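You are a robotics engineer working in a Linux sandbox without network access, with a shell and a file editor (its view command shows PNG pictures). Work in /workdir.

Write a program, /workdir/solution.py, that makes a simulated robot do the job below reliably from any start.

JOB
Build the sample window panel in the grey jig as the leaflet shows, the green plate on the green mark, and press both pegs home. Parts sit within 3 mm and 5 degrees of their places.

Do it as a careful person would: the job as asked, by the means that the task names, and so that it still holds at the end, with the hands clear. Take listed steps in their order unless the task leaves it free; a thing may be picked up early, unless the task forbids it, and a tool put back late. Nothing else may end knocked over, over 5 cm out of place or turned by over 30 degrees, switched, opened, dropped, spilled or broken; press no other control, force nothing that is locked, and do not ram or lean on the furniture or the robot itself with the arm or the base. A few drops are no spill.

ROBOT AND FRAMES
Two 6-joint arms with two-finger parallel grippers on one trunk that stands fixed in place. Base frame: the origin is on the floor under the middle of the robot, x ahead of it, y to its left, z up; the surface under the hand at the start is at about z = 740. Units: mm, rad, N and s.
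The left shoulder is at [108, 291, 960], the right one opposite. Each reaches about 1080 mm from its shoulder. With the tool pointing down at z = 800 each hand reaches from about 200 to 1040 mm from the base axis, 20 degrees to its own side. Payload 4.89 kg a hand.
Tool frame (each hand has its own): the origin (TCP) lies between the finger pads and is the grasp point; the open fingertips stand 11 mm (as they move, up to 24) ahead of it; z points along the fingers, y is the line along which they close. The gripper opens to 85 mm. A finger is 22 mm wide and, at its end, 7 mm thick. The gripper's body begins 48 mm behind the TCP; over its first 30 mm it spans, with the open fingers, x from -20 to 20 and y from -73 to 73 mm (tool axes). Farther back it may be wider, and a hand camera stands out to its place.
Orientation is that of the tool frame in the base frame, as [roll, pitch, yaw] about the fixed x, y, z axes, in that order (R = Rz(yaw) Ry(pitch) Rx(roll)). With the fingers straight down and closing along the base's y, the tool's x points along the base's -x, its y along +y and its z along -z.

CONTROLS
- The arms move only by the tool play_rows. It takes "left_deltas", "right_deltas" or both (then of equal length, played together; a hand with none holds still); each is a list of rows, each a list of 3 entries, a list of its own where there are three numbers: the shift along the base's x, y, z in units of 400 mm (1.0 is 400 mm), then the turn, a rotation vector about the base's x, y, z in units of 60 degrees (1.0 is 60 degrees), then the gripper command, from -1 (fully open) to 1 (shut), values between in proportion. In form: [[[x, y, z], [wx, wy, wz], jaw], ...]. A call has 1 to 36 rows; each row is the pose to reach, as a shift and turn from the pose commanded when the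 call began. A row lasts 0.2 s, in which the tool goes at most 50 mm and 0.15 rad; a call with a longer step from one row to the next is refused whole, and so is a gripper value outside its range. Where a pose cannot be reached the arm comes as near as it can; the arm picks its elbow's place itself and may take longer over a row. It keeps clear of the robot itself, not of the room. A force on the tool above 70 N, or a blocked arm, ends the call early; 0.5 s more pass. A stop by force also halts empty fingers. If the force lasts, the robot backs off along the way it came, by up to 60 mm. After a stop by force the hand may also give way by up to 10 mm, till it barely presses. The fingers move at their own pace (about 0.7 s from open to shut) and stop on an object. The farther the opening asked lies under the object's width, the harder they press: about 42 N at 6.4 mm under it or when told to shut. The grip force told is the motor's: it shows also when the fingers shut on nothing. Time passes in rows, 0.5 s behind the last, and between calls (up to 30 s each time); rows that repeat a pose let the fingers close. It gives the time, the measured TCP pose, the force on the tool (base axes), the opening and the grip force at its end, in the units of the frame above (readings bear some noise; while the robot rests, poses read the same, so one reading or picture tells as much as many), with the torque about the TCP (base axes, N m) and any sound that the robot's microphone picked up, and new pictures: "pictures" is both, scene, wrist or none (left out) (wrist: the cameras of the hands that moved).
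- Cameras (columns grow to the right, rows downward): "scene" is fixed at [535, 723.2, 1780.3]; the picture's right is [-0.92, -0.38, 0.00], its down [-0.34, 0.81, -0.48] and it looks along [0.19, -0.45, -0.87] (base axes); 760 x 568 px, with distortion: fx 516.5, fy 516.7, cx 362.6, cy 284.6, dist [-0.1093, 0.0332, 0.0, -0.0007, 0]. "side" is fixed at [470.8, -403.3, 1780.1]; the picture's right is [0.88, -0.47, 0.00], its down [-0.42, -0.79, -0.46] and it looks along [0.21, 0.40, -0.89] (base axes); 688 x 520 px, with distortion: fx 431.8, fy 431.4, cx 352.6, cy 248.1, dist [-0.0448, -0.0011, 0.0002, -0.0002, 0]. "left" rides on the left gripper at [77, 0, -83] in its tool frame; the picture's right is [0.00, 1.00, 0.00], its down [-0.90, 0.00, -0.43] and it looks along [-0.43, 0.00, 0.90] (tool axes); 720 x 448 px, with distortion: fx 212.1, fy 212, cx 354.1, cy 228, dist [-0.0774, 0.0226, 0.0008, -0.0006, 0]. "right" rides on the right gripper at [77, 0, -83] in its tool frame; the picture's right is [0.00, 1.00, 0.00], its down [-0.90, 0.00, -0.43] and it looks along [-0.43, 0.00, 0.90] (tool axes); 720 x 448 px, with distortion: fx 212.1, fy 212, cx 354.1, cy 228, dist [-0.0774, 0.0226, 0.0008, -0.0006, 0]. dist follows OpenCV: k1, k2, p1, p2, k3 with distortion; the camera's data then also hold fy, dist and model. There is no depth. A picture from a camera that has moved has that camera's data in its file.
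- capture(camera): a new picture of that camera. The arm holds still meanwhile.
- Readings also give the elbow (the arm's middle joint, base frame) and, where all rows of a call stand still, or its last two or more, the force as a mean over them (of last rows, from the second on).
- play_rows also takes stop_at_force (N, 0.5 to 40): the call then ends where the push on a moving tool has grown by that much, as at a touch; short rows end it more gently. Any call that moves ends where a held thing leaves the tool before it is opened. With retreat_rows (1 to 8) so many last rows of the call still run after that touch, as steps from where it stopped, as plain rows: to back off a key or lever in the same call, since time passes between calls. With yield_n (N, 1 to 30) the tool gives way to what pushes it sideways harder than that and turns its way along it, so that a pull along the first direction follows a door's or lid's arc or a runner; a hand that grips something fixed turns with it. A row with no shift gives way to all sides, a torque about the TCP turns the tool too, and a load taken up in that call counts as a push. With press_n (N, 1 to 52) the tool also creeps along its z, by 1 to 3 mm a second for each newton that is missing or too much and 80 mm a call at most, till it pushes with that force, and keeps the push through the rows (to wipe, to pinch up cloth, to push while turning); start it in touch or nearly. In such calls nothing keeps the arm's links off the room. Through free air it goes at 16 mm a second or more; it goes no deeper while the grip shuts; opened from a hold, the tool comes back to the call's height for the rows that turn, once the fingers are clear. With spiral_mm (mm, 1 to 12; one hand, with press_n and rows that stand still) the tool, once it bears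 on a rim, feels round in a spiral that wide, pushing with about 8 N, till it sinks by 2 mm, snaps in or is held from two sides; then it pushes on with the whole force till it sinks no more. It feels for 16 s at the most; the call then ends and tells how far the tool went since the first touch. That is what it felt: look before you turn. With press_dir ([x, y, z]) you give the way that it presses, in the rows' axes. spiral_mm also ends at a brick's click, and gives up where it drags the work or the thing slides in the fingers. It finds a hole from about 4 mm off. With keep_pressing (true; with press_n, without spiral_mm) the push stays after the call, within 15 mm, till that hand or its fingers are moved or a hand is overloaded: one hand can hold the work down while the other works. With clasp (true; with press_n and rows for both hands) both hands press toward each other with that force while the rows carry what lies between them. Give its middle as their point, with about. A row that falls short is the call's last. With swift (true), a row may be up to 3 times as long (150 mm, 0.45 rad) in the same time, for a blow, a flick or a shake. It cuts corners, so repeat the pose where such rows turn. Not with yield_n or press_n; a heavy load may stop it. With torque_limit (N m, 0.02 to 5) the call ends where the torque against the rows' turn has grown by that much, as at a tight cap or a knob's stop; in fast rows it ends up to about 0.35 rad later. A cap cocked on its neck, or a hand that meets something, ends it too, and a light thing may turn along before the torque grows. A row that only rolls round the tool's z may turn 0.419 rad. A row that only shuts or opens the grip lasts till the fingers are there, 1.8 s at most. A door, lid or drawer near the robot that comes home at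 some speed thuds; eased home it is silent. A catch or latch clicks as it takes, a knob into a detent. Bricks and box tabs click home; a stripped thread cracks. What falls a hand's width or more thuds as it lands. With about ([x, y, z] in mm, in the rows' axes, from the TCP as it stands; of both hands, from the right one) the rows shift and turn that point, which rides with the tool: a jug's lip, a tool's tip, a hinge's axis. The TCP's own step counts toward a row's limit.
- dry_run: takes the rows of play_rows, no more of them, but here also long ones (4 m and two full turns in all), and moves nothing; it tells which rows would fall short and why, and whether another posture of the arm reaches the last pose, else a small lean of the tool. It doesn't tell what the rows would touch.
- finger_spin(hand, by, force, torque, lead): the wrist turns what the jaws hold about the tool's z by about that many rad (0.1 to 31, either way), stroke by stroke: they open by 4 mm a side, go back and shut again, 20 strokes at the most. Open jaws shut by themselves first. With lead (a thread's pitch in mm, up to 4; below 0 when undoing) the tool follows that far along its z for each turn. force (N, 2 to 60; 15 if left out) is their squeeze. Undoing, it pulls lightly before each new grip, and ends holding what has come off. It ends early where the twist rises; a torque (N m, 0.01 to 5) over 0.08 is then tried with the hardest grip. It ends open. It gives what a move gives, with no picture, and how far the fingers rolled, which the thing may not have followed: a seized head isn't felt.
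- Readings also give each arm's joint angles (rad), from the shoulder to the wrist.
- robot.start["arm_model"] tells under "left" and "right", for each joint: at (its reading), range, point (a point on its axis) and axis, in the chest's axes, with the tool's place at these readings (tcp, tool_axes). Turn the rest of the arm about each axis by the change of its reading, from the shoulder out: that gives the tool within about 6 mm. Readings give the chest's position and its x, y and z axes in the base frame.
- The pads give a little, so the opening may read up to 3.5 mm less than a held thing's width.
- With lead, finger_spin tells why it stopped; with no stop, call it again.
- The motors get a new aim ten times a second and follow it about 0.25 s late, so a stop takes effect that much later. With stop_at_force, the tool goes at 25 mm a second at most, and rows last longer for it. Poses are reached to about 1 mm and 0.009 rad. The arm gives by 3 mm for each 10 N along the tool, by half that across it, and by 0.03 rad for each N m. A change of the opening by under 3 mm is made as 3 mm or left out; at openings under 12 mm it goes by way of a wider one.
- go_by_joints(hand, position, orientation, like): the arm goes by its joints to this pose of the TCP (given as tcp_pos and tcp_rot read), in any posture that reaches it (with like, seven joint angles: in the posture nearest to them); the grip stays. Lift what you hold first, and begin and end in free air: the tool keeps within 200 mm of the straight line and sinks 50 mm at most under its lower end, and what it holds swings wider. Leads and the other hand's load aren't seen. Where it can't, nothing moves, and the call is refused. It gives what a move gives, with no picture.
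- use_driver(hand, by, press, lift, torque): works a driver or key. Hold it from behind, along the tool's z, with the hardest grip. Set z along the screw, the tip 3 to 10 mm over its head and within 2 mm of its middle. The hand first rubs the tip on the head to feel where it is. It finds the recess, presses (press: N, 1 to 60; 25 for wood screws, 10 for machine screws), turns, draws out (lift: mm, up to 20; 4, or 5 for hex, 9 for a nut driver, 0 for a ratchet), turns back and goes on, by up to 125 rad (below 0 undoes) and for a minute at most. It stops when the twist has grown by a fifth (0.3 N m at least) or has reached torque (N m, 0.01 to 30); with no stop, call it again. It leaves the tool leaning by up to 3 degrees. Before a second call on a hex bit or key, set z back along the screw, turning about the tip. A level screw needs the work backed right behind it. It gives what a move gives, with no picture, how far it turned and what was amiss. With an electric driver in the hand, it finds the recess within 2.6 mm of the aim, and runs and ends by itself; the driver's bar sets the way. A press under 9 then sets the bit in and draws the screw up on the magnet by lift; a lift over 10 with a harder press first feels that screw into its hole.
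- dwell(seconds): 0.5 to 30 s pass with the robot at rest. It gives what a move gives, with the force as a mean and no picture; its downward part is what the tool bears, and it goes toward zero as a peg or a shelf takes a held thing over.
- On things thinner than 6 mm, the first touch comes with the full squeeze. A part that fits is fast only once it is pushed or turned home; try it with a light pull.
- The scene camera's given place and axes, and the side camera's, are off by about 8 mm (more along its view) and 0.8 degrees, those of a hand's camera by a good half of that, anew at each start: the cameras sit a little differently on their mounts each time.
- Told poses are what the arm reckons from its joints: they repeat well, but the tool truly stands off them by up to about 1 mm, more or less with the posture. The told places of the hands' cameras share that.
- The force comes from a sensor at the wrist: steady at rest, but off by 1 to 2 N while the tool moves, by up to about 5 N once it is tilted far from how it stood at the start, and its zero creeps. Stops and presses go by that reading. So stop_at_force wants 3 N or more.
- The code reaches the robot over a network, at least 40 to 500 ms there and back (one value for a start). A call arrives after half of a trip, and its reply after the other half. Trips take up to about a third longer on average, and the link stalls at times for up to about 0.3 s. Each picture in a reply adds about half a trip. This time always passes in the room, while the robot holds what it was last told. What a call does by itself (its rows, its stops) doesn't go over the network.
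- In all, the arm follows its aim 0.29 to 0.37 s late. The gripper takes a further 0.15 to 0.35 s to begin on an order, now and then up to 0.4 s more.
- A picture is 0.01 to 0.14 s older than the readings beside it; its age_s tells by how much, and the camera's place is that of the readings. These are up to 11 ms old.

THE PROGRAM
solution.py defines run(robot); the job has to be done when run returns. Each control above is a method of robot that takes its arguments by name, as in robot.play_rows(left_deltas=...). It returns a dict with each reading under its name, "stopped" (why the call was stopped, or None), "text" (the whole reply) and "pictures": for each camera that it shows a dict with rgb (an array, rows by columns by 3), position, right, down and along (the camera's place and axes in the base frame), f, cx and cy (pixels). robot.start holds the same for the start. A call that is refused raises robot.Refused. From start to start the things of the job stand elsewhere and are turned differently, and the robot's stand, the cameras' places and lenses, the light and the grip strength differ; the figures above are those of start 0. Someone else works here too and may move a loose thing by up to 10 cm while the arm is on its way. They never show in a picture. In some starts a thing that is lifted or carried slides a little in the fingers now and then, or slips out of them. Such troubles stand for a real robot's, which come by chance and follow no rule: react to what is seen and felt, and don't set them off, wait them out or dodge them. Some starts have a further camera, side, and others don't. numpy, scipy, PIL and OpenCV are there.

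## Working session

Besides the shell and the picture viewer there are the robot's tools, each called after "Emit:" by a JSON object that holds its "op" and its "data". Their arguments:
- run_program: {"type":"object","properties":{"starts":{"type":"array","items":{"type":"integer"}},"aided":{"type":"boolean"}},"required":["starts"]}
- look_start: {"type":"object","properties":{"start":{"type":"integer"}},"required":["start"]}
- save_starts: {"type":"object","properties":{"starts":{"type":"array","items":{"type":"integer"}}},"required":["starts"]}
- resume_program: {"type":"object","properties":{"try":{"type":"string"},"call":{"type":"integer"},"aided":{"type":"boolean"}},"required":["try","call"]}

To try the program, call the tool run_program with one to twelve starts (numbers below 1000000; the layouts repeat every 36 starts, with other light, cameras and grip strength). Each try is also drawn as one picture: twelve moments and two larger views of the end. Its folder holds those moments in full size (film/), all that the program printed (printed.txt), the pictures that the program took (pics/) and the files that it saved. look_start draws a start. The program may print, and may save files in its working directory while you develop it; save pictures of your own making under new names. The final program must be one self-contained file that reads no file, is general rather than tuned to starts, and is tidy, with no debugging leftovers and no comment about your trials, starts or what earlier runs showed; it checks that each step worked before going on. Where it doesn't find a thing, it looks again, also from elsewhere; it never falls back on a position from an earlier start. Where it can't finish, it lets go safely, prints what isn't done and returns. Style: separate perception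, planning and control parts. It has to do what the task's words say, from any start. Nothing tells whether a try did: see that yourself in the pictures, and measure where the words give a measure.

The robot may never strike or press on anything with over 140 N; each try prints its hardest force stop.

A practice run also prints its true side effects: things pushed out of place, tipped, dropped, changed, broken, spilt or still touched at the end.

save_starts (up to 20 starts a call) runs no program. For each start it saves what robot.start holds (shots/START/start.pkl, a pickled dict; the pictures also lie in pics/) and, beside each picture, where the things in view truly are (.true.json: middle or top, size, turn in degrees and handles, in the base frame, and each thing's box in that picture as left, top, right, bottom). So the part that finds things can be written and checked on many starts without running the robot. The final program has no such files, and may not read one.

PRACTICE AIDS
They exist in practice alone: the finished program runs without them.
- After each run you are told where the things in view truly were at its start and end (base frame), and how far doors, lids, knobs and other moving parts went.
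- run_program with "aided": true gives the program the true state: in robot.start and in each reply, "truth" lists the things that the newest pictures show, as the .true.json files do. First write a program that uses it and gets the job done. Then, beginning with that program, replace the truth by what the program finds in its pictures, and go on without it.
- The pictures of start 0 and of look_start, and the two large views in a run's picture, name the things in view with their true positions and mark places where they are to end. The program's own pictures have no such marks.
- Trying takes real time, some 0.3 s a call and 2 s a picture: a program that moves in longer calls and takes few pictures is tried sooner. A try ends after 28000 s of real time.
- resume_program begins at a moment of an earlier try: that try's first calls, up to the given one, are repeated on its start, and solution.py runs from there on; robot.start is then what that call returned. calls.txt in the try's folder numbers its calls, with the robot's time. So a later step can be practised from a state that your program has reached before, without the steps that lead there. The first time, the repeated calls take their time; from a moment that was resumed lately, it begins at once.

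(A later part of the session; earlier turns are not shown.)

```bash
cd /workdir && wc -l src/*.py && cat build.sh && cat src/a_geometry.py src/b_models.py
```

```text
   130 src/a_geometry.py
   203 src/b_models.py
   301 src/c_vision.py
   213 src/d_search.py
   247 src/e_scene.py
    75 src/f_kinematics.py
   341 src/g_planning.py
   130 src/m_control.py
   364 src/n_skills.py
   201 src/z_job.py
  2205 total
#!/bin/bash
# build.sh [dev files appended after the job]; with none, the logging lines are left out
cd /workdir
if [ $# -gt 0 ]; then cat src/[a-z]_*.py "$@" > solution.py
else cat src/[a-z]_*.py | grep -vE '^\s*(log\(|_state\[|_dbg\[)' | sed 's/except Snag as snag:/except Snag:/' > solution.py; fi
python3 -c "import ast;ast.parse(open('/workdir/solution.py').read())"
"""Builds the sample window panel in its jig: plates, studs, trimmers, insulation, board and pegs.

Parts of this file: geometry and models, perception, planning, control, and the job itself.
Lengths are in mm, angles in rad, poses are 4 x 4 matrices in the base frame unless said otherwise.
"""
import contextlib
import copy
import functools
import itertools
from collections import namedtuple

import cv2
import numpy as np
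from scipy.spatial.transform import Rotation

# ======================================================================================
# Geometry
# ======================================================================================

X, Y, Z = np.eye(3)
DOWN = np.diag([-1.0, 1.0, -1.0])  # the tool pointing down, its camera toward the robot
rad = np.radians
norm = np.linalg.norm


def expm(vector):
    return Rotation.from_rotvec(vector).as_matrix()


def logm(matrix):
    return Rotation.from_matrix(matrix[:3, :3]).as_rotvec()


def pose(position=(0, 0, 0), rotation=np.eye(3)):
    """One pose, or a stack of them from stacks of positions or rotations."""
    count = np.broadcast_shapes(np.shape(position)[:-1], np.shape(rotation)[:-2])
    out = np.tile(np.eye(4), (*count, 1, 1))
    out[..., :3, :3], out[..., :3, 3] = rotation, position
    return out


def flat_pose(x, y, z, yaw=0.0):
    return pose((x, y, z), expm(Z * yaw))


HALF_TURN, END_OVER_END = flat_pose(0, 0, 0, np.pi), pose(rotation=expm(Y * np.pi))


def inv(T):
    return pose(-T[:3, 3] @ T[:3, :3], T[:3, :3].T)


def apply(T, points):
    return np.asarray(points, float) @ T[:3, :3].T + T[:3, 3]


def shifted(T, offset):
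    return pose(T[:3, 3] + offset, T[:3, :3])


def nudged(T, step):
    """T shifted by step[:3] and turned about its own origin by the rotation vector step[3:]."""
    return pose(T[:3, 3] + step[:3], expm(step[3:]) @ T[:3, :3])


def difference(T, reference):
    """The step that nudges reference onto T."""
    return np.r_[T[:3, 3] - reference[:3, 3], logm(T[:3, :3] @ reference[:3, :3].T)]


def yaw_of(T):
    return np.arctan2(T[1, 0], T[0, 0])


def wrap(angle):
    return (angle + np.pi) % (2 * np.pi) - np.pi


def unit(vector):
    return vector / np.maximum(norm(vector, axis=-1, keepdims=True), 1e-9)


def turn_between(a, b):
    """The shortest rotation vector that takes direction a to direction b."""
    axis = np.cross(a, b)
    return unit(axis) * np.arctan2(norm(axis), a @ b)


def grid(*ticks):
    """All combinations of the ticks, one in a row."""
    return np.stack(np.meshgrid(*ticks), -1).reshape(-1, len(ticks))


def circle(radius, count):
    """Level offsets, evenly round a circle."""
    return [radius * np.array([np.cos(a), np.sin(a), 0]) for a in np.linspace(0, 2 * np.pi, count, endpoint=False)]


def box(x, y, z):
    """An axis-aligned box from three (low, high) ranges, as its two extreme corners."""
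    return np.sort(np.array([x, y, z], float), axis=1).T


def box_distance(boxes, points):
    """Signed distance of each point to the nearest of the boxes."""
    gaps = np.maximum(boxes[:, None, 0] - points, points - boxes[:, None, 1])
    return (norm(np.maximum(gaps, 0), axis=2) + np.minimum(gaps.max(2), 0)).min(0)


def surface_points(boxes, spacing):
    """Points on the faces of the boxes, at most spacing apart."""
    clouds = []
    for low, high in boxes:
        points = grid(*[np.linspace(a, b, int(np.ceil((b - a) / spacing)) + 1) for a, b in zip(low, high)])
        clouds.append(points[((points == low) | (points == high)).any(1)])
    return np.concatenate(clouds)


def sight_blocked(boxes, eye, points):
    """Which of the points are hidden from the eye by one of the boxes."""
    rays = points - eye
    scale = 1 / np.where(np.abs(rays) < 1e-9, 1e-9, rays)
    hidden = np.zeros(len(points), bool)
    for low, high in boxes:
        a, b = (low - eye) * scale, (high - eye) * scale
        enter, leave = np.minimum(a, b).max(1), np.maximum(a, b).min(1)
        hidden |= (enter < leave) & (enter < 1) & (leave > 0)
    return hidden


# ======================================================================================
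# Models of the things (each in its own frame: origin in the middle, x along it, z up)
# ======================================================================================

TIMBER_WIDTH, TIMBER_HEIGHT = 38.0, 63.0
NOTCH_WIDTH, NOTCH_DEPTH = 39.2, 8.0
PLATE_AT, STUD_AT, TRIMMER_AT = 161.0, 81.0, 75.0  # from the panel's middle
JIG_THICKNESS, POCKET_DEPTH, BOARD_THICKNESS = 18.0, 14.0, 9.0
PEG_HEAD, PEG_SHANK = 12.0, 29.0  # their lengths
PEG_HEAD_RADIUS, PEG_SHANK_RADIUS, PEG_TIP_RADIUS = 10.5, 6.0, 4.75
PEG_LYING = pose((0, 0, 8.9), expm(Y * rad(10)))  # how a peg lies over a point of a level surface


class Shape:
    """The visible edges of a thing, as closely spaced samples, and its bulk, as boxes."""

    def __init__(self, size, boxes):
        self.size = np.array(size, float)
        self.boxes = np.array(boxes, float).reshape(-1, 2, 3)
        self.hull = np.array([[self.boxes[:, 0].min(0), self.boxes[:, 1].max(0)]])
        self.opaque = self.boxes + np.array([[0.15], [-0.15]])  # what surely hides its own far edges
        self.samples = np.zeros((0, 4, 3))  # point, tangent, normals of the two faces that meet
        self.tags = np.zeros(0, "U8")

    def bulk(self):
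        return surface_points(self.hull, 22)

    def add_edge(self, a, b, face, other_face, tag, spacing=4.0, margin=1.5):
        a, b = np.array(a, float), np.array(b, float)
        length, tangent = norm(b - a), unit(b - a)
        count = max(2, int(length / spacing))
        for s in np.linspace(margin, length - margin, count):
            self._add([a + tangent * s, tangent, face, other_face], tag)

    def add_outline(self, corners, z, face, tag, walls=True, **options):
        """A closed outline at height z, with the material on its left."""
        for a, b in zip(corners, np.roll(corners, -1, axis=0)):
            wall = np.cross(unit(np.r_[np.subtract(b, a), 0]), Z) if walls else face
            self.add_edge([*a, z], [*b, z], face, wall, tag, **options)

    def add_hole(self, x, y, z, radius):
        for angle in np.linspace(0, 2 * np.pi, int(radius * 3), endpoint=False):
            out = np.array([np.cos(angle), np.sin(angle), 0])
            self._add([np.array([x, y, z]) + radius * out, np.cross(out, Z), Z, -out], "hole")

    def _add(self, sample, tag):
        self.samples = np.concatenate([self.samples, [sample]])
        self.tags = np.append(self.tags, tag)

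    def edges_from(self, eye):
        """Points, tangents and tags of the edges that face an eye (given in the shape's frame)."""
        points, tangents, face, other_face = self.samples.transpose(1, 0, 2)
        sight = unit(eye - points)
        first, second = (face * sight).sum(1), (other_face * sight).sum(1)
        shown = np.maximum(first, second) > 0.08
        return points[shown], tangents[shown], self.tags[shown]


class PegShape(Shape):
    """A peg with its tip toward +x. Being round, it has an outline that depends on where it is seen from."""

    def __init__(self):
        self.end = (PEG_HEAD + PEG_SHANK) / 2
        self.neck = PEG_HEAD - self.end
        self.barrels = (-self.end, self.neck, PEG_HEAD_RADIUS), (self.neck, self.end, PEG_SHANK_RADIUS)
        super().__init__((2 * self.end, 2 * PEG_HEAD_RADIUS, 2 * PEG_HEAD_RADIUS),
                         [box((a, b), (-r, r), (-r, r)) for a, b, r in self.barrels])
        self.opaque = self.boxes * [1, 0.68, 0.68]

    def edges_from(self, eye):
        toward = unit(eye * [0, 1, 1])
        aside = np.cross(X, toward)
        edges = [(X * x + s * r * aside, X) for a, b, r in self.barrels for x in np.arange(a + 2, b - 1, 2.0) for s in (-1, 1)]
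        for x, r, facing in ((-self.end, PEG_HEAD_RADIUS, -1), (self.neck, PEG_HEAD_RADIUS, 1), (self.end, PEG_TIP_RADIUS, 1)):
            half = toward * (-1 if (eye[0] - x) * facing > 0 else 1)
            for angle in np.linspace(-1.2, 1.2, int(r)):
                out = half * np.cos(angle) + aside * np.sin(angle)
                if x != self.neck or abs(r * np.sin(angle)) > PEG_SHANK_RADIUS + 0.5:
                    edges.append((X * x + r * out, np.cross(X, out)))
        return *np.array(edges).transpose(1, 0, 2), np.full(len(edges), "top")


def rectangle(x, y):
    return np.array([(x[0], y[0]), (x[1], y[0]), (x[1], y[1]), (x[0], y[1])], float)


def beam_shape(length, width, height, notch_at=None, bevel=0.9):
    """A beam with eased edges; with notch_at it has two notches in its +y face, that far from its middle."""
    x, y, z = length / 2, width / 2, height / 2
    floor = y - NOTCH_DEPTH
    outline, boxes = [(-x, -y), (x, -y), (x, y)], [box((-x, x), (-y, y), (-z, z))]
    if notch_at:
        inner, outer = notch_at - NOTCH_WIDTH / 2, notch_at + NOTCH_WIDTH / 2
        outline += [(outer, y), (outer, floor), (inner, floor), (inner, y),
                    (-inner, y), (-inner, floor), (-outer, floor), (-outer, y)]
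        boxes = [box((-x, x), (-y, floor), (-z, z))]
        boxes += [box(span, (-y, y), (-z, z)) for span in ((-x, -outer), (-inner, inner), (outer, x))]
    outline = np.array(outline + [(-x, y)])
    shape = Shape((length, width, height), boxes)
    shape.add_outline(outline, z - bevel, Z, "top")
    shape.add_outline(outline, bevel - z, -Z, "bottom")
    for before, corner, after in zip(np.roll(outline, 1, 0), outline, np.roll(outline, -1, 0)):
        a, b = unit(np.r_[corner - before, 0]), unit(np.r_[after - corner, 0])
        if np.cross(a, b)[2] > 0:
            shape.add_edge([*corner, -z], [*corner, z], np.cross(a, Z), np.cross(b, Z), "upright", margin=4.0)
    return shape


def plate_shape():
    shape = beam_shape(240.0, TIMBER_WIDTH, TIMBER_HEIGHT, STUD_AT)
    shape.add_hole(0, 0, TIMBER_HEIGHT / 2, 6.0)
    return shape


def board_shape():
    x, y, z, window_x, window_y = 180.0, 100.0, BOARD_THICKNESS / 2, 55.5, 61.5
    boxes = [box((s * window_x, s * x), (-y, y), (-z, z)) for s in (-1, 1)]
    boxes += [box((-x, x), (s * window_y, s * y), (-z, z)) for s in (-1, 1)]
    shape = Shape((2 * x, 2 * y, 2 * z), boxes)
    shape.add_outline(rectangle((-x, x), (-y, y)), z, Z, "top", spacing=6.0)
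    shape.add_outline(rectangle((-window_x, window_x), (-window_y, window_y))[::-1], z, Z, "top")
    for s in (-1, 1):
        shape.add_hole(s * PLATE_AT, 0, z, 6.3)
    return shape


def ring_shape(radius):
    shape = Shape((2 * radius, 2 * radius, 0), [box((0, 0), (0, 0), (0, 0))])
    shape.add_hole(0, 0, 0, radius)
    return shape


def jig_shape():
    """The jig; its origin is on its floor, and its +y end bears the green mark."""
    boxes = [box((-139, 139), (-199, 199), (-JIG_THICKNESS, 0))]
    for sx in (-1, 1):
        for sy in (-1, 1):
            boxes += [box((sx * 120.5, sx * 136), (sy * 127, sy * 196), (0, POCKET_DEPTH)),
                      box((sx * 87, sx * 136), (sy * 180.5, sy * 196), (0, POCKET_DEPTH)),
                      box((sx * 103, sx * 136), (sy * 127, sy * 141.5), (0, POCKET_DEPTH))]
    shape = Shape((278, 398, 0), boxes)
    for s in (-1, 1):
        shape.add_edge((s * 139, -120, 0), (s * 139, 120, 0), Z, Z, "rim", spacing=6.0)
        shape.add_outline(rectangle((-134.7, -115.7), (s * 60 - 25.3, s * 60 + 25.3)), 0, Z, "label", walls=False)
    shape.add_outline(rectangle((-99.8, 99.5), (142.0, 178.8)), 0, Z, "mark", walls=False)
    shape.add_outline(rectangle((-100.1, 100.2), (-180.0, -142.7)), 0, Z, "mark", walls=False)
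    return shape


def leaflet_shape():
    """The room that the leaflet and its pallet take up behind the jig, in the jig's frame."""
    steps = [box((258 + 0.7 * (z - 32), 600), (-225, 225), (z, z + 15)) for z in range(32, 300, 15)]
    return Shape((342, 450, 330), [box((258, 600), (-240, 240), (-JIG_THICKNESS, 32))] + steps)


def finger_tip(opening):
    """How far the fingertips stand ahead of the TCP."""
    return np.sqrt(57.5 ** 2 - (opening / 2 - 5.5) ** 2) - 33.0


def gripper_boxes(opening):
    """The bulk of the fingers, their links and the palm, in the tool frame."""
    tip, y = finger_tip(opening), opening / 2
    boxes = [box((-32, 32), (-42, 42), (-140, -72)), box((-20, 20), (-45, 45), (-80, -50))]
    for s in (-1, 1):
        boxes += [box((-11, 11), (s * y, s * (y + 8)), (tip - 38, tip)),
                  box((-8, 8), (s * y, s * (y + 13)), (tip - 38, tip - 17)),
                  box((-18, 18), (s * y, s * (y + 15)), (tip - 55, tip - 37)),
                  box((-14, 14), (s * y, s * (y + 32)), (-90, tip - 44)),
                  box((-20, 20), (s * (y / 2 + 2), s * (y + 15)), (-90, tip - 50))]
    return np.array(boxes)


@functools.lru_cache(maxsize=None)
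def hand_bulk(opening):
    """Points on the surface of the whole hand, with its camera, in the tool frame."""
    fittings = [box((64, 104), (-15, 15), (-116, -75)), box((32, 70), (-6, 6), (-135, -98)),
                box((-58, -30), (-20, 20), (-122, -72))]
    return np.concatenate([surface_points(gripper_boxes(opening)[2:], 11), surface_points(fittings, 20),
                           surface_points(gripper_boxes(opening)[:2], 20)])


PLATE = plate_shape()
STUD = beam_shape(298.6, TIMBER_WIDTH, TIMBER_HEIGHT, TRIMMER_AT)
TRIMMER = beam_shape(139.0, TIMBER_WIDTH, TIMBER_HEIGHT)
BLOCK = beam_shape(122.0, 46.0, 61.0, bevel=1.8)
BOARD = board_shape()
PEG = PegShape()
PEG_FACE = ring_shape(PEG_HEAD_RADIUS - 0.1)
BOARD_HOLE = ring_shape(6.3)
STAND = beam_shape(100.0, 40.0, 28.0)
JIG = jig_shape()
LEAFLET = leaflet_shape()


class Body:
    """A shape at a pose."""

    def __init__(self, shape, T):
        self.shape, self.T = shape, T
```

```bash
cd /workdir && cat src/c_vision.py
```

```text
# ======================================================================================
# Perception: pictures, and fitting the models' edges to them
# ======================================================================================

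class Mount:
    """How a camera truly sits relative to the place told for it, how its arm's poses are off, and its colour cast."""

    def __init__(self):
        self.T, self.arm_error = np.eye(4), np.eye(4)
        self.balance = np.ones(3, np.float32)


class View:
    """A hand camera's picture. It knows the tool's pose, and the boxes in the tool frame that block its sight."""

    def __init__(self, picture, mount, told_tool, blinkers):
        self.image = cv2.GaussianBlur(np.asarray(picture["rgb"], np.float32), (0, 0), 0.6)
        u, _, vt = np.linalg.svd(np.array([picture["right"], picture["down"], picture["along"]], float).T)
        self.told = pose(picture["position"], u @ vt)
        self.focal = np.array([picture["f"], picture.get("fy", picture["f"])], float)
        self.centre = np.array([picture["cx"], picture["cy"]], float)
        self.dist = np.array(picture.get("dist", np.zeros(5)), float)
        self.mount, self.told_tool, self.blinkers = mount, told_tool, blinkers

    @property
    def T(self):
        return self.mount.arm_error @ self.told @ self.mount.T

    @property
    def eye(self):
        return self.T[:3, 3]

    def lens(self, local):
        """Pixels of points given in the camera's frame; far off the picture for those behind it."""
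        depth = np.maximum(local[..., 2], 1e-3)
        x, y = np.clip(local[..., 0] / depth, -4, 4), np.clip(local[..., 1] / depth, -4, 4)
        k1, k2, p1, p2, k3 = self.dist
        r2 = x * x + y * y
        gain = 1 + r2 * (k1 + r2 * (k2 + r2 * k3))
        bent = np.stack([x * gain + 2 * p1 * x * y + p2 * (r2 + 2 * x * x),
                         y * gain + 2 * p2 * x * y + p1 * (r2 + 2 * y * y)], -1)
        return bent * self.focal + self.centre

    def project(self, points):
        return self.lens(apply(inv(self.T), points))

    def sights(self, pixels):
        """The directions in which these pixels look."""
        matrix = np.array([[self.focal[0], 0, self.centre[0]], [0, self.focal[1], self.centre[1]], [0, 0, 1]])
        flat = cv2.undistortPoints(pixels.reshape(-1, 1, 2).astype(float), matrix, self.dist).reshape(pixels.shape)
        return flat @ self.T[:3, :2].T + self.T[:3, 2]

    def colours(self, pixels, interpolation=cv2.INTER_LINEAR):
        """Colours at a two-dimensional array of pixels."""
        return cv2.remap(self.image, pixels.astype(np.float32), None, interpolation, borderMode=cv2.BORDER_REPLICATE)

    def clear_of_gripper(self):
        """A mask of the pixels that show the room."""
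        mask = np.zeros(self.image.shape[:2], np.uint8)
        mask[3:-3, 3:-3] = 1
        steps = grid(*[np.linspace(0, 1, 3)] * 3)
        for low, high in self.blinkers + np.array([[-1.0], [1.0]]):
            pixels = self.project(apply(self.mount.arm_error @ self.told_tool, low + steps * (high - low)))
            cv2.fillConvexPoly(mask, cv2.convexHull(np.clip(pixels, -9e3, 9e3).astype(np.int32)), 0)
        return cv2.erode(mask, np.ones((5, 5), np.uint8))

    def shows(self, pixels):
        """Which pixels lie in the picture and are not covered by the gripper."""
        if getattr(self, "_mask_for", None) is not self.mount.T:
            self._mask, self._mask_for = self.clear_of_gripper(), self.mount.T
        return self._mask[self.cells(pixels)] > 0

    def cells(self, pixels):
        """The rows and columns nearest to pixels."""
        return tuple(np.clip(np.rint(pixels[..., 1 - i]), 0, self.image.shape[i] - 1).astype(int) for i in (0, 1))


def visible_edges(body, view, others=(), tags=None):
    """The edge samples of a body, in its own frame, that this view should show."""
    eye = apply(inv(body.T), view.eye)
    points, tangents, names = body.shape.edges_from(eye)
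    world = apply(body.T, points)
    keep = view.shows(view.project(world))
    if tags:
        keep &= np.isin(names, tags)
    lifted = points + unit(eye - points) * 2.0
    keep &= ~sight_blocked(body.shape.opaque, eye, lifted)
    for other in others:
        if other is not body and norm(other.T[:3, 3] - body.T[:3, 3]) < 600:
            local = inv(other.T)
            margin = np.array([[-2.0, -2.0, 0.5], [2.0, 2.0, 0.5]]) * (other.shape is not JIG)
            boxes = other.shape.boxes[other.shape is JIG:] + margin
            keep &= ~sight_blocked(boxes, apply(local, view.eye), apply(local, world))
    return points[keep], tangents[keep], names[keep]


def edge_profiles(view, points, tangents, reach):
    """Pixels and picture normals of edge samples, and the colour contrast along those normals."""
    pixels = view.project(points)
    along = unit(view.project(points + tangents * 0.5) - pixels)
    normals = along[:, ::-1] * [1, -1]
    offsets = np.arange(-reach - 1.5, reach + 1.6, 0.5)
    lines = pixels[:, None] + normals[:, None] * offsets[:, None]
    colours = sum(view.colours(lines + along[:, None] * s, cv2.INTER_CUBIC) for s in (-1, 0, 1)) / 3
    contrast = norm(colours[:, 4:] - colours[:, :-4], axis=2) * view.shows(lines[:, 2:-2])
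    return pixels, normals, offsets[2:-2], contrast


def match_edges(body, view, reach, others=(), tags=None):
    """Finds each visible edge sample in the picture, within reach pixels of where it is expected."""
    points, tangents, names = visible_edges(body, view, others, tags)
    if not len(points):
        return None
    pixels, normals, offsets, contrast = edge_profiles(view, apply(body.T, points),
                                                       tangents @ body.T[:3, :3].T, reach)
    before, middle, after = contrast[:, :-2], contrast[:, 1:-1], contrast[:, 2:]
    peaks = (middle > before) & (middle >= after) & (before > 0) & (after > 0)
    liking = np.sqrt(middle) * peaks * np.exp(-0.5 * (offsets[1:-1] / reach) ** 2)
    best = (np.arange(len(points)), liking.argmax(1))
    a, b, c = before[best], middle[best], after[best]
    offset = offsets[1:-1][best[1]] + 0.25 * (a - c) / np.minimum(a - 2 * b + c, -1e-6)
    weight = np.clip((b - 8) / 32, 0, 1) * peaks[best]
    return dict(view=view, points=points, tangents=tangents, tags=names, normals=normals, weight=weight,
                pixels=pixels + normals * np.where(weight > 0, offset, 0)[:, None])


def edge_errors(body, match):
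    """Pixel errors of matched edges, with their slopes by the body's pose and the camera's mount."""
    view = match["view"]
    world = apply(body.T, match["points"])
    local = apply(inv(view.T), world)
    pixels = view.lens(local)
    errors = ((pixels - match["pixels"]) * match["normals"]).sum(1)
    slope = np.stack([((view.lens(local + axis * 0.01) - pixels) * match["normals"]).sum(1) * 100
                      for axis in np.eye(3)], 1)
    in_base = slope @ view.T[:3, :3].T
    return errors, np.c_[in_base, np.cross(world - body.T[:3, 3], in_base), -slope, -np.cross(local, slope)]


def fit_pose(body, views, doubt, reaches=(6, 3, 2), others=(), tags=None, mount=None):
    """Moves the body till its edges lie on those in the views, and tells what share of them do, to half the last reach.

    doubt holds how far its present pose may be off, as three shifts and three turns in level axes along it.
    Other bodies may hide it. A mount that is given is adjusted along with the pose.
    """
    prior = body.T
    mount_doubt = [5, 5, 10, 0.01, 0.01, 0.01] if mount else np.full(6, 1e-9)
    axes = np.eye(12)
    axes[:3, :3] = axes[3:6, 3:6] = expm(Z * yaw_of(prior))
    stiffness = axes @ np.diag(1 / np.r_[doubt, mount_doubt] ** 2) @ axes.T
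    share = 0.0
    for reach in reaches:
        matches = list(filter(None, (match_edges(body, view, reach, others, tags) for view in views)))
        if sum(len(match["points"]) for match in matches) < 10:
            return 0.0
        weights = np.concatenate([match["weight"] for match in matches])
        for scale in (reach / 2, reach / 3, reach / 4, reach / 4):
            errors, slopes = map(np.concatenate, zip(*(edge_errors(body, match) for match in matches)))
            trust = weights / (1 + (errors / scale) ** 2) ** 2
            drift = np.r_[difference(body.T, prior), difference(mount.T, np.eye(4)) if mount else np.zeros(6)]
            step = -np.linalg.solve(slopes.T @ (slopes * trust[:, None]) + stiffness,
                                    slopes.T @ (errors * trust) + stiffness @ drift)
            body.T = nudged(body.T, step[:6])
            if mount:
                mount.T = mount.T @ pose(step[6:9], expm(step[9:]))
        share = float(np.mean((np.abs(errors) < reach / 2) & (weights > 0.15)))
    return share


class EdgeMap:
    """How near each pixel of a view lies to an edge, for each of eight directions. Rates many poses at once."""

    def __init__(self, view, tolerance):
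        across, down = (cv2.Sobel(view.image, cv2.CV_32F, *order) / 4 for order in ((1, 0), (0, 1)))
        xx, xy, yy = (across * across).sum(2), (across * down).sum(2), (down * down).sum(2)
        angle = np.arctan2(2 * xy, xx - yy) / 2
        strength = np.sqrt((xx + yy + np.hypot(xx - yy, 2 * xy)) / 2)
        slopes = [(strength * part(angle)).astype(np.int16) for part in (np.cos, np.sin)]
        self.view, self.nearness = view, np.zeros((8, *angle.shape), np.float32)
        for least in (14, 40):
            edges = cv2.Canny(*slopes, least * 0.7, least, L2gradient=True) > 0
            for k in range(8):
                alike = edges & (np.abs(wrap(2 * angle - k * np.pi / 4)) < 0.7)
                distance = cv2.distanceTransform((~alike).astype(np.uint8), cv2.DIST_L2, 3)
                self.nearness[k] += np.clip(1 - distance / tolerance, 0, 1) / 2

    def at(self, points, tangents):
        """How well the picture bears out edges given in the camera's frame; NaN where it cannot show them."""
        pixels = self.view.lens(points)
        along = self.view.lens(points + tangents) - pixels
        direction = np.rint(np.arctan2(along[..., 0], -along[..., 1]) * 8 / np.pi).astype(int) % 8
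        return np.where(self.view.shows(pixels), self.nearness[(direction, *self.view.cells(pixels))], np.nan)

    def support(self, samples, poses):
        """The same for the edge samples of a shape at each of many poses."""
        points, tangents, face, other_face = samples.transpose(1, 0, 2)
        in_camera = inv(self.view.T) @ poses
        turns, places = in_camera[:, :3, :3], in_camera[:, None, :3, 3]
        sight = -places @ turns - points
        facing = np.maximum((sight * face).sum(2), (sight * other_face).sum(2)) > 0
        turns = turns.transpose(0, 2, 1)
        return np.where(facing, self.at(points @ turns + places, tangents @ turns), np.nan)


def mean_support(support, doubt):
    """The mean of each row. Rows with few entries count for less."""
    return np.nansum(support, -1) / (np.isfinite(support).sum(-1) + doubt)


def best_apart(poses, scores, shape, count, apart):
    """The best-scoring poses of a shape whose corners lie at least that far apart."""
    corners = grid(*shape.hull[0].T) @ poses[:, :3, :3].transpose(0, 2, 1) + poses[:, None, :3, 3]
    scores, chosen = scores.copy(), []
    while len(chosen) < count and scores.max() > -np.inf:
        chosen.append(poses[scores.argmax()])
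        scores[norm(corners - corners[scores.argmax()], axis=2).max(1) < apart] = -np.inf
    return chosen


def slid_by(body, views):
    """How far a beam has been pushed along itself. Its long edges do not tell that, so all shifts are compared."""
    shifts = np.arange(-110, 111, 1.0)
    samples = body.shape.samples[np.isin(body.shape.tags, ("top", "hole"))]
    poses = body.T @ pose(X * shifts[:, None])
    scores = mean_support(np.concatenate([EdgeMap(view, 3).support(samples, poses) for view in views], axis=1), 10)
    _state["slid"] = scores.max() - scores[np.abs(shifts) < 6].max(), shifts[scores.argmax()]
    return shifts[scores.argmax()] * (scores.max() > scores[np.abs(shifts) < 6].max() + 0.06)


def slipped(T, pads, step):
    """A pose after a slip between the pads: a shift and a turn in their frame. Takes a stack of slips too."""
    return pads @ pose(step[..., :3], expm(step[..., 3:])) @ inv(pads) @ T


def slip_between(T, reference, pads):
    return difference(inv(pads) @ T @ inv(reference) @ pads, np.eye(4))


class HoldWatch:
    """The top face of a part as it was when gripped. Its outline and its grain show how it moves between the pads."""

    SIDEWAYS = np.array([0, 1, 0, 0, 0, 1])  # those parts of a slip which the pictures tell better than the grasp does
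    GRAIN_STEPS = np.diag([0, 0.2, 0.5, 0, 0.008, 0])[[1, 2, 4]]

    def __init__(self, part, view, pads):
        self.shape = part.shape
        seen = self.by_outline(view, part.T)[1]
        T = slipped(part.T, pads, slip_between(seen, part.T, pads) * self.SIDEWAYS)
        self.outline_error = inv(seen) @ T
        middle = apply(inv(T), pads[:3, 3])
        xs, ys = middle[0] + np.arange(-110, 110, 1.0), middle[1] + np.arange(-17, 17, 0.4)
        self.points = np.stack(np.broadcast_arrays(xs[:, None], ys, part.shape.size[2] / 2), -1)
        on_face = box_distance(part.shape.boxes, self.points.reshape(-1, 3) - Z * 3) < -2.5
        mask = on_face.reshape(len(xs), -1) & view.shows(view.project(apply(T, self.points)))
        self.mask = cv2.erode(mask.astype(np.float32), np.ones((3, 3)))
        self.pattern = self.grain(view, T)
        self.slopes = np.stack([(self.grain(view, slipped(T, pads, step)) - self.grain(view, slipped(T, pads, -step))) / 2
                                for step in self.GRAIN_STEPS], 1)

    def grain(self, view, T):
        """The lengthwise lines on the face if the part is at T. Shadows are broader, and so are left out."""
        shade = np.log(view.colours(view.project(apply(T, self.points))).sum(-1) + 20)

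        def smooth(across):
            return np.divide(*[cv2.GaussianBlur(v * self.mask, (0, 0), across, sigmaY=3) + 1e-6 for v in (shade, 1)])

        lines = (smooth(0.8) - smooth(4))[self.mask > 0]
        return unit(np.tanh(lines / (2 * lines.std() + 1e-6)))

    def by_grain(self, view, T, pads):
        """How like the first grain the view is at the best pose near T, and that pose."""
        for _ in range(12):
            T = slipped(T, pads, np.linalg.lstsq(self.slopes, self.pattern - self.grain(view, T))[0] @ self.GRAIN_STEPS)
        return self.grain(view, T) @ self.pattern, T

    def by_outline(self, view, T):
        """The share of the outline that the view shows at the best pose near T, and that pose."""
        trial = Body(self.shape, T)
        return fit_pose(trial, [view], [3, 2, 2, 0.003, 0.03, 0.01], (8, 5, 3, 2, 2), tags=("top", "hole")), trial.T

    def follow(self, view, T, pads):
        """The pose of the part that was last known at T, or None. A slip counts only if outline and grain both show it."""
        poses = slipped(T, pads, grid(np.arange(-21, 22, 1.5), [0], np.arange(-12, 17, 4), [0], np.arange(-0.64, 0.65, 0.04), [0]))
        support = EdgeMap(view, 5).support(self.shape.samples[np.isin(self.shape.tags, ("top", "hole"))], poses)
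        scores = mean_support(support, 10)
        trials = []
        for guess in [T @ inv(self.outline_error)] + best_apart(poses, scores, self.shape, 5, 4):
            share, outlined = self.by_outline(view, guess)
            outlined = outlined @ self.outline_error
            likeness, grained = self.by_grain(view, outlined, pads)
            merit = share + max(likeness, 0.5) + 0.15 * (not trials)
            trials.append((merit, outlined, grained if likeness > 0.75 else outlined))
        merit, *witnesses = max(trials, key=lambda trial: trial[0])
        by_outline, by_grain = (slip_between(seen, T, pads) * [1, 1, 1, 0, 1, 1] for seen in witnesses)
        _state["merit"] = [round(float(t[0]), 2) for t in trials], by_outline, by_grain
        if merit < 1.15:
            return None
        agreed = np.median([by_outline, by_grain, np.zeros(6)], axis=0)
        sure = (np.abs(agreed[[0, 2, 4]]) > [1.5, 1.3, 0.011]).any()
        return slipped(T, pads, (by_outline + 2 * by_grain) / 3 * (1 if sure else self.SIDEWAYS))
```

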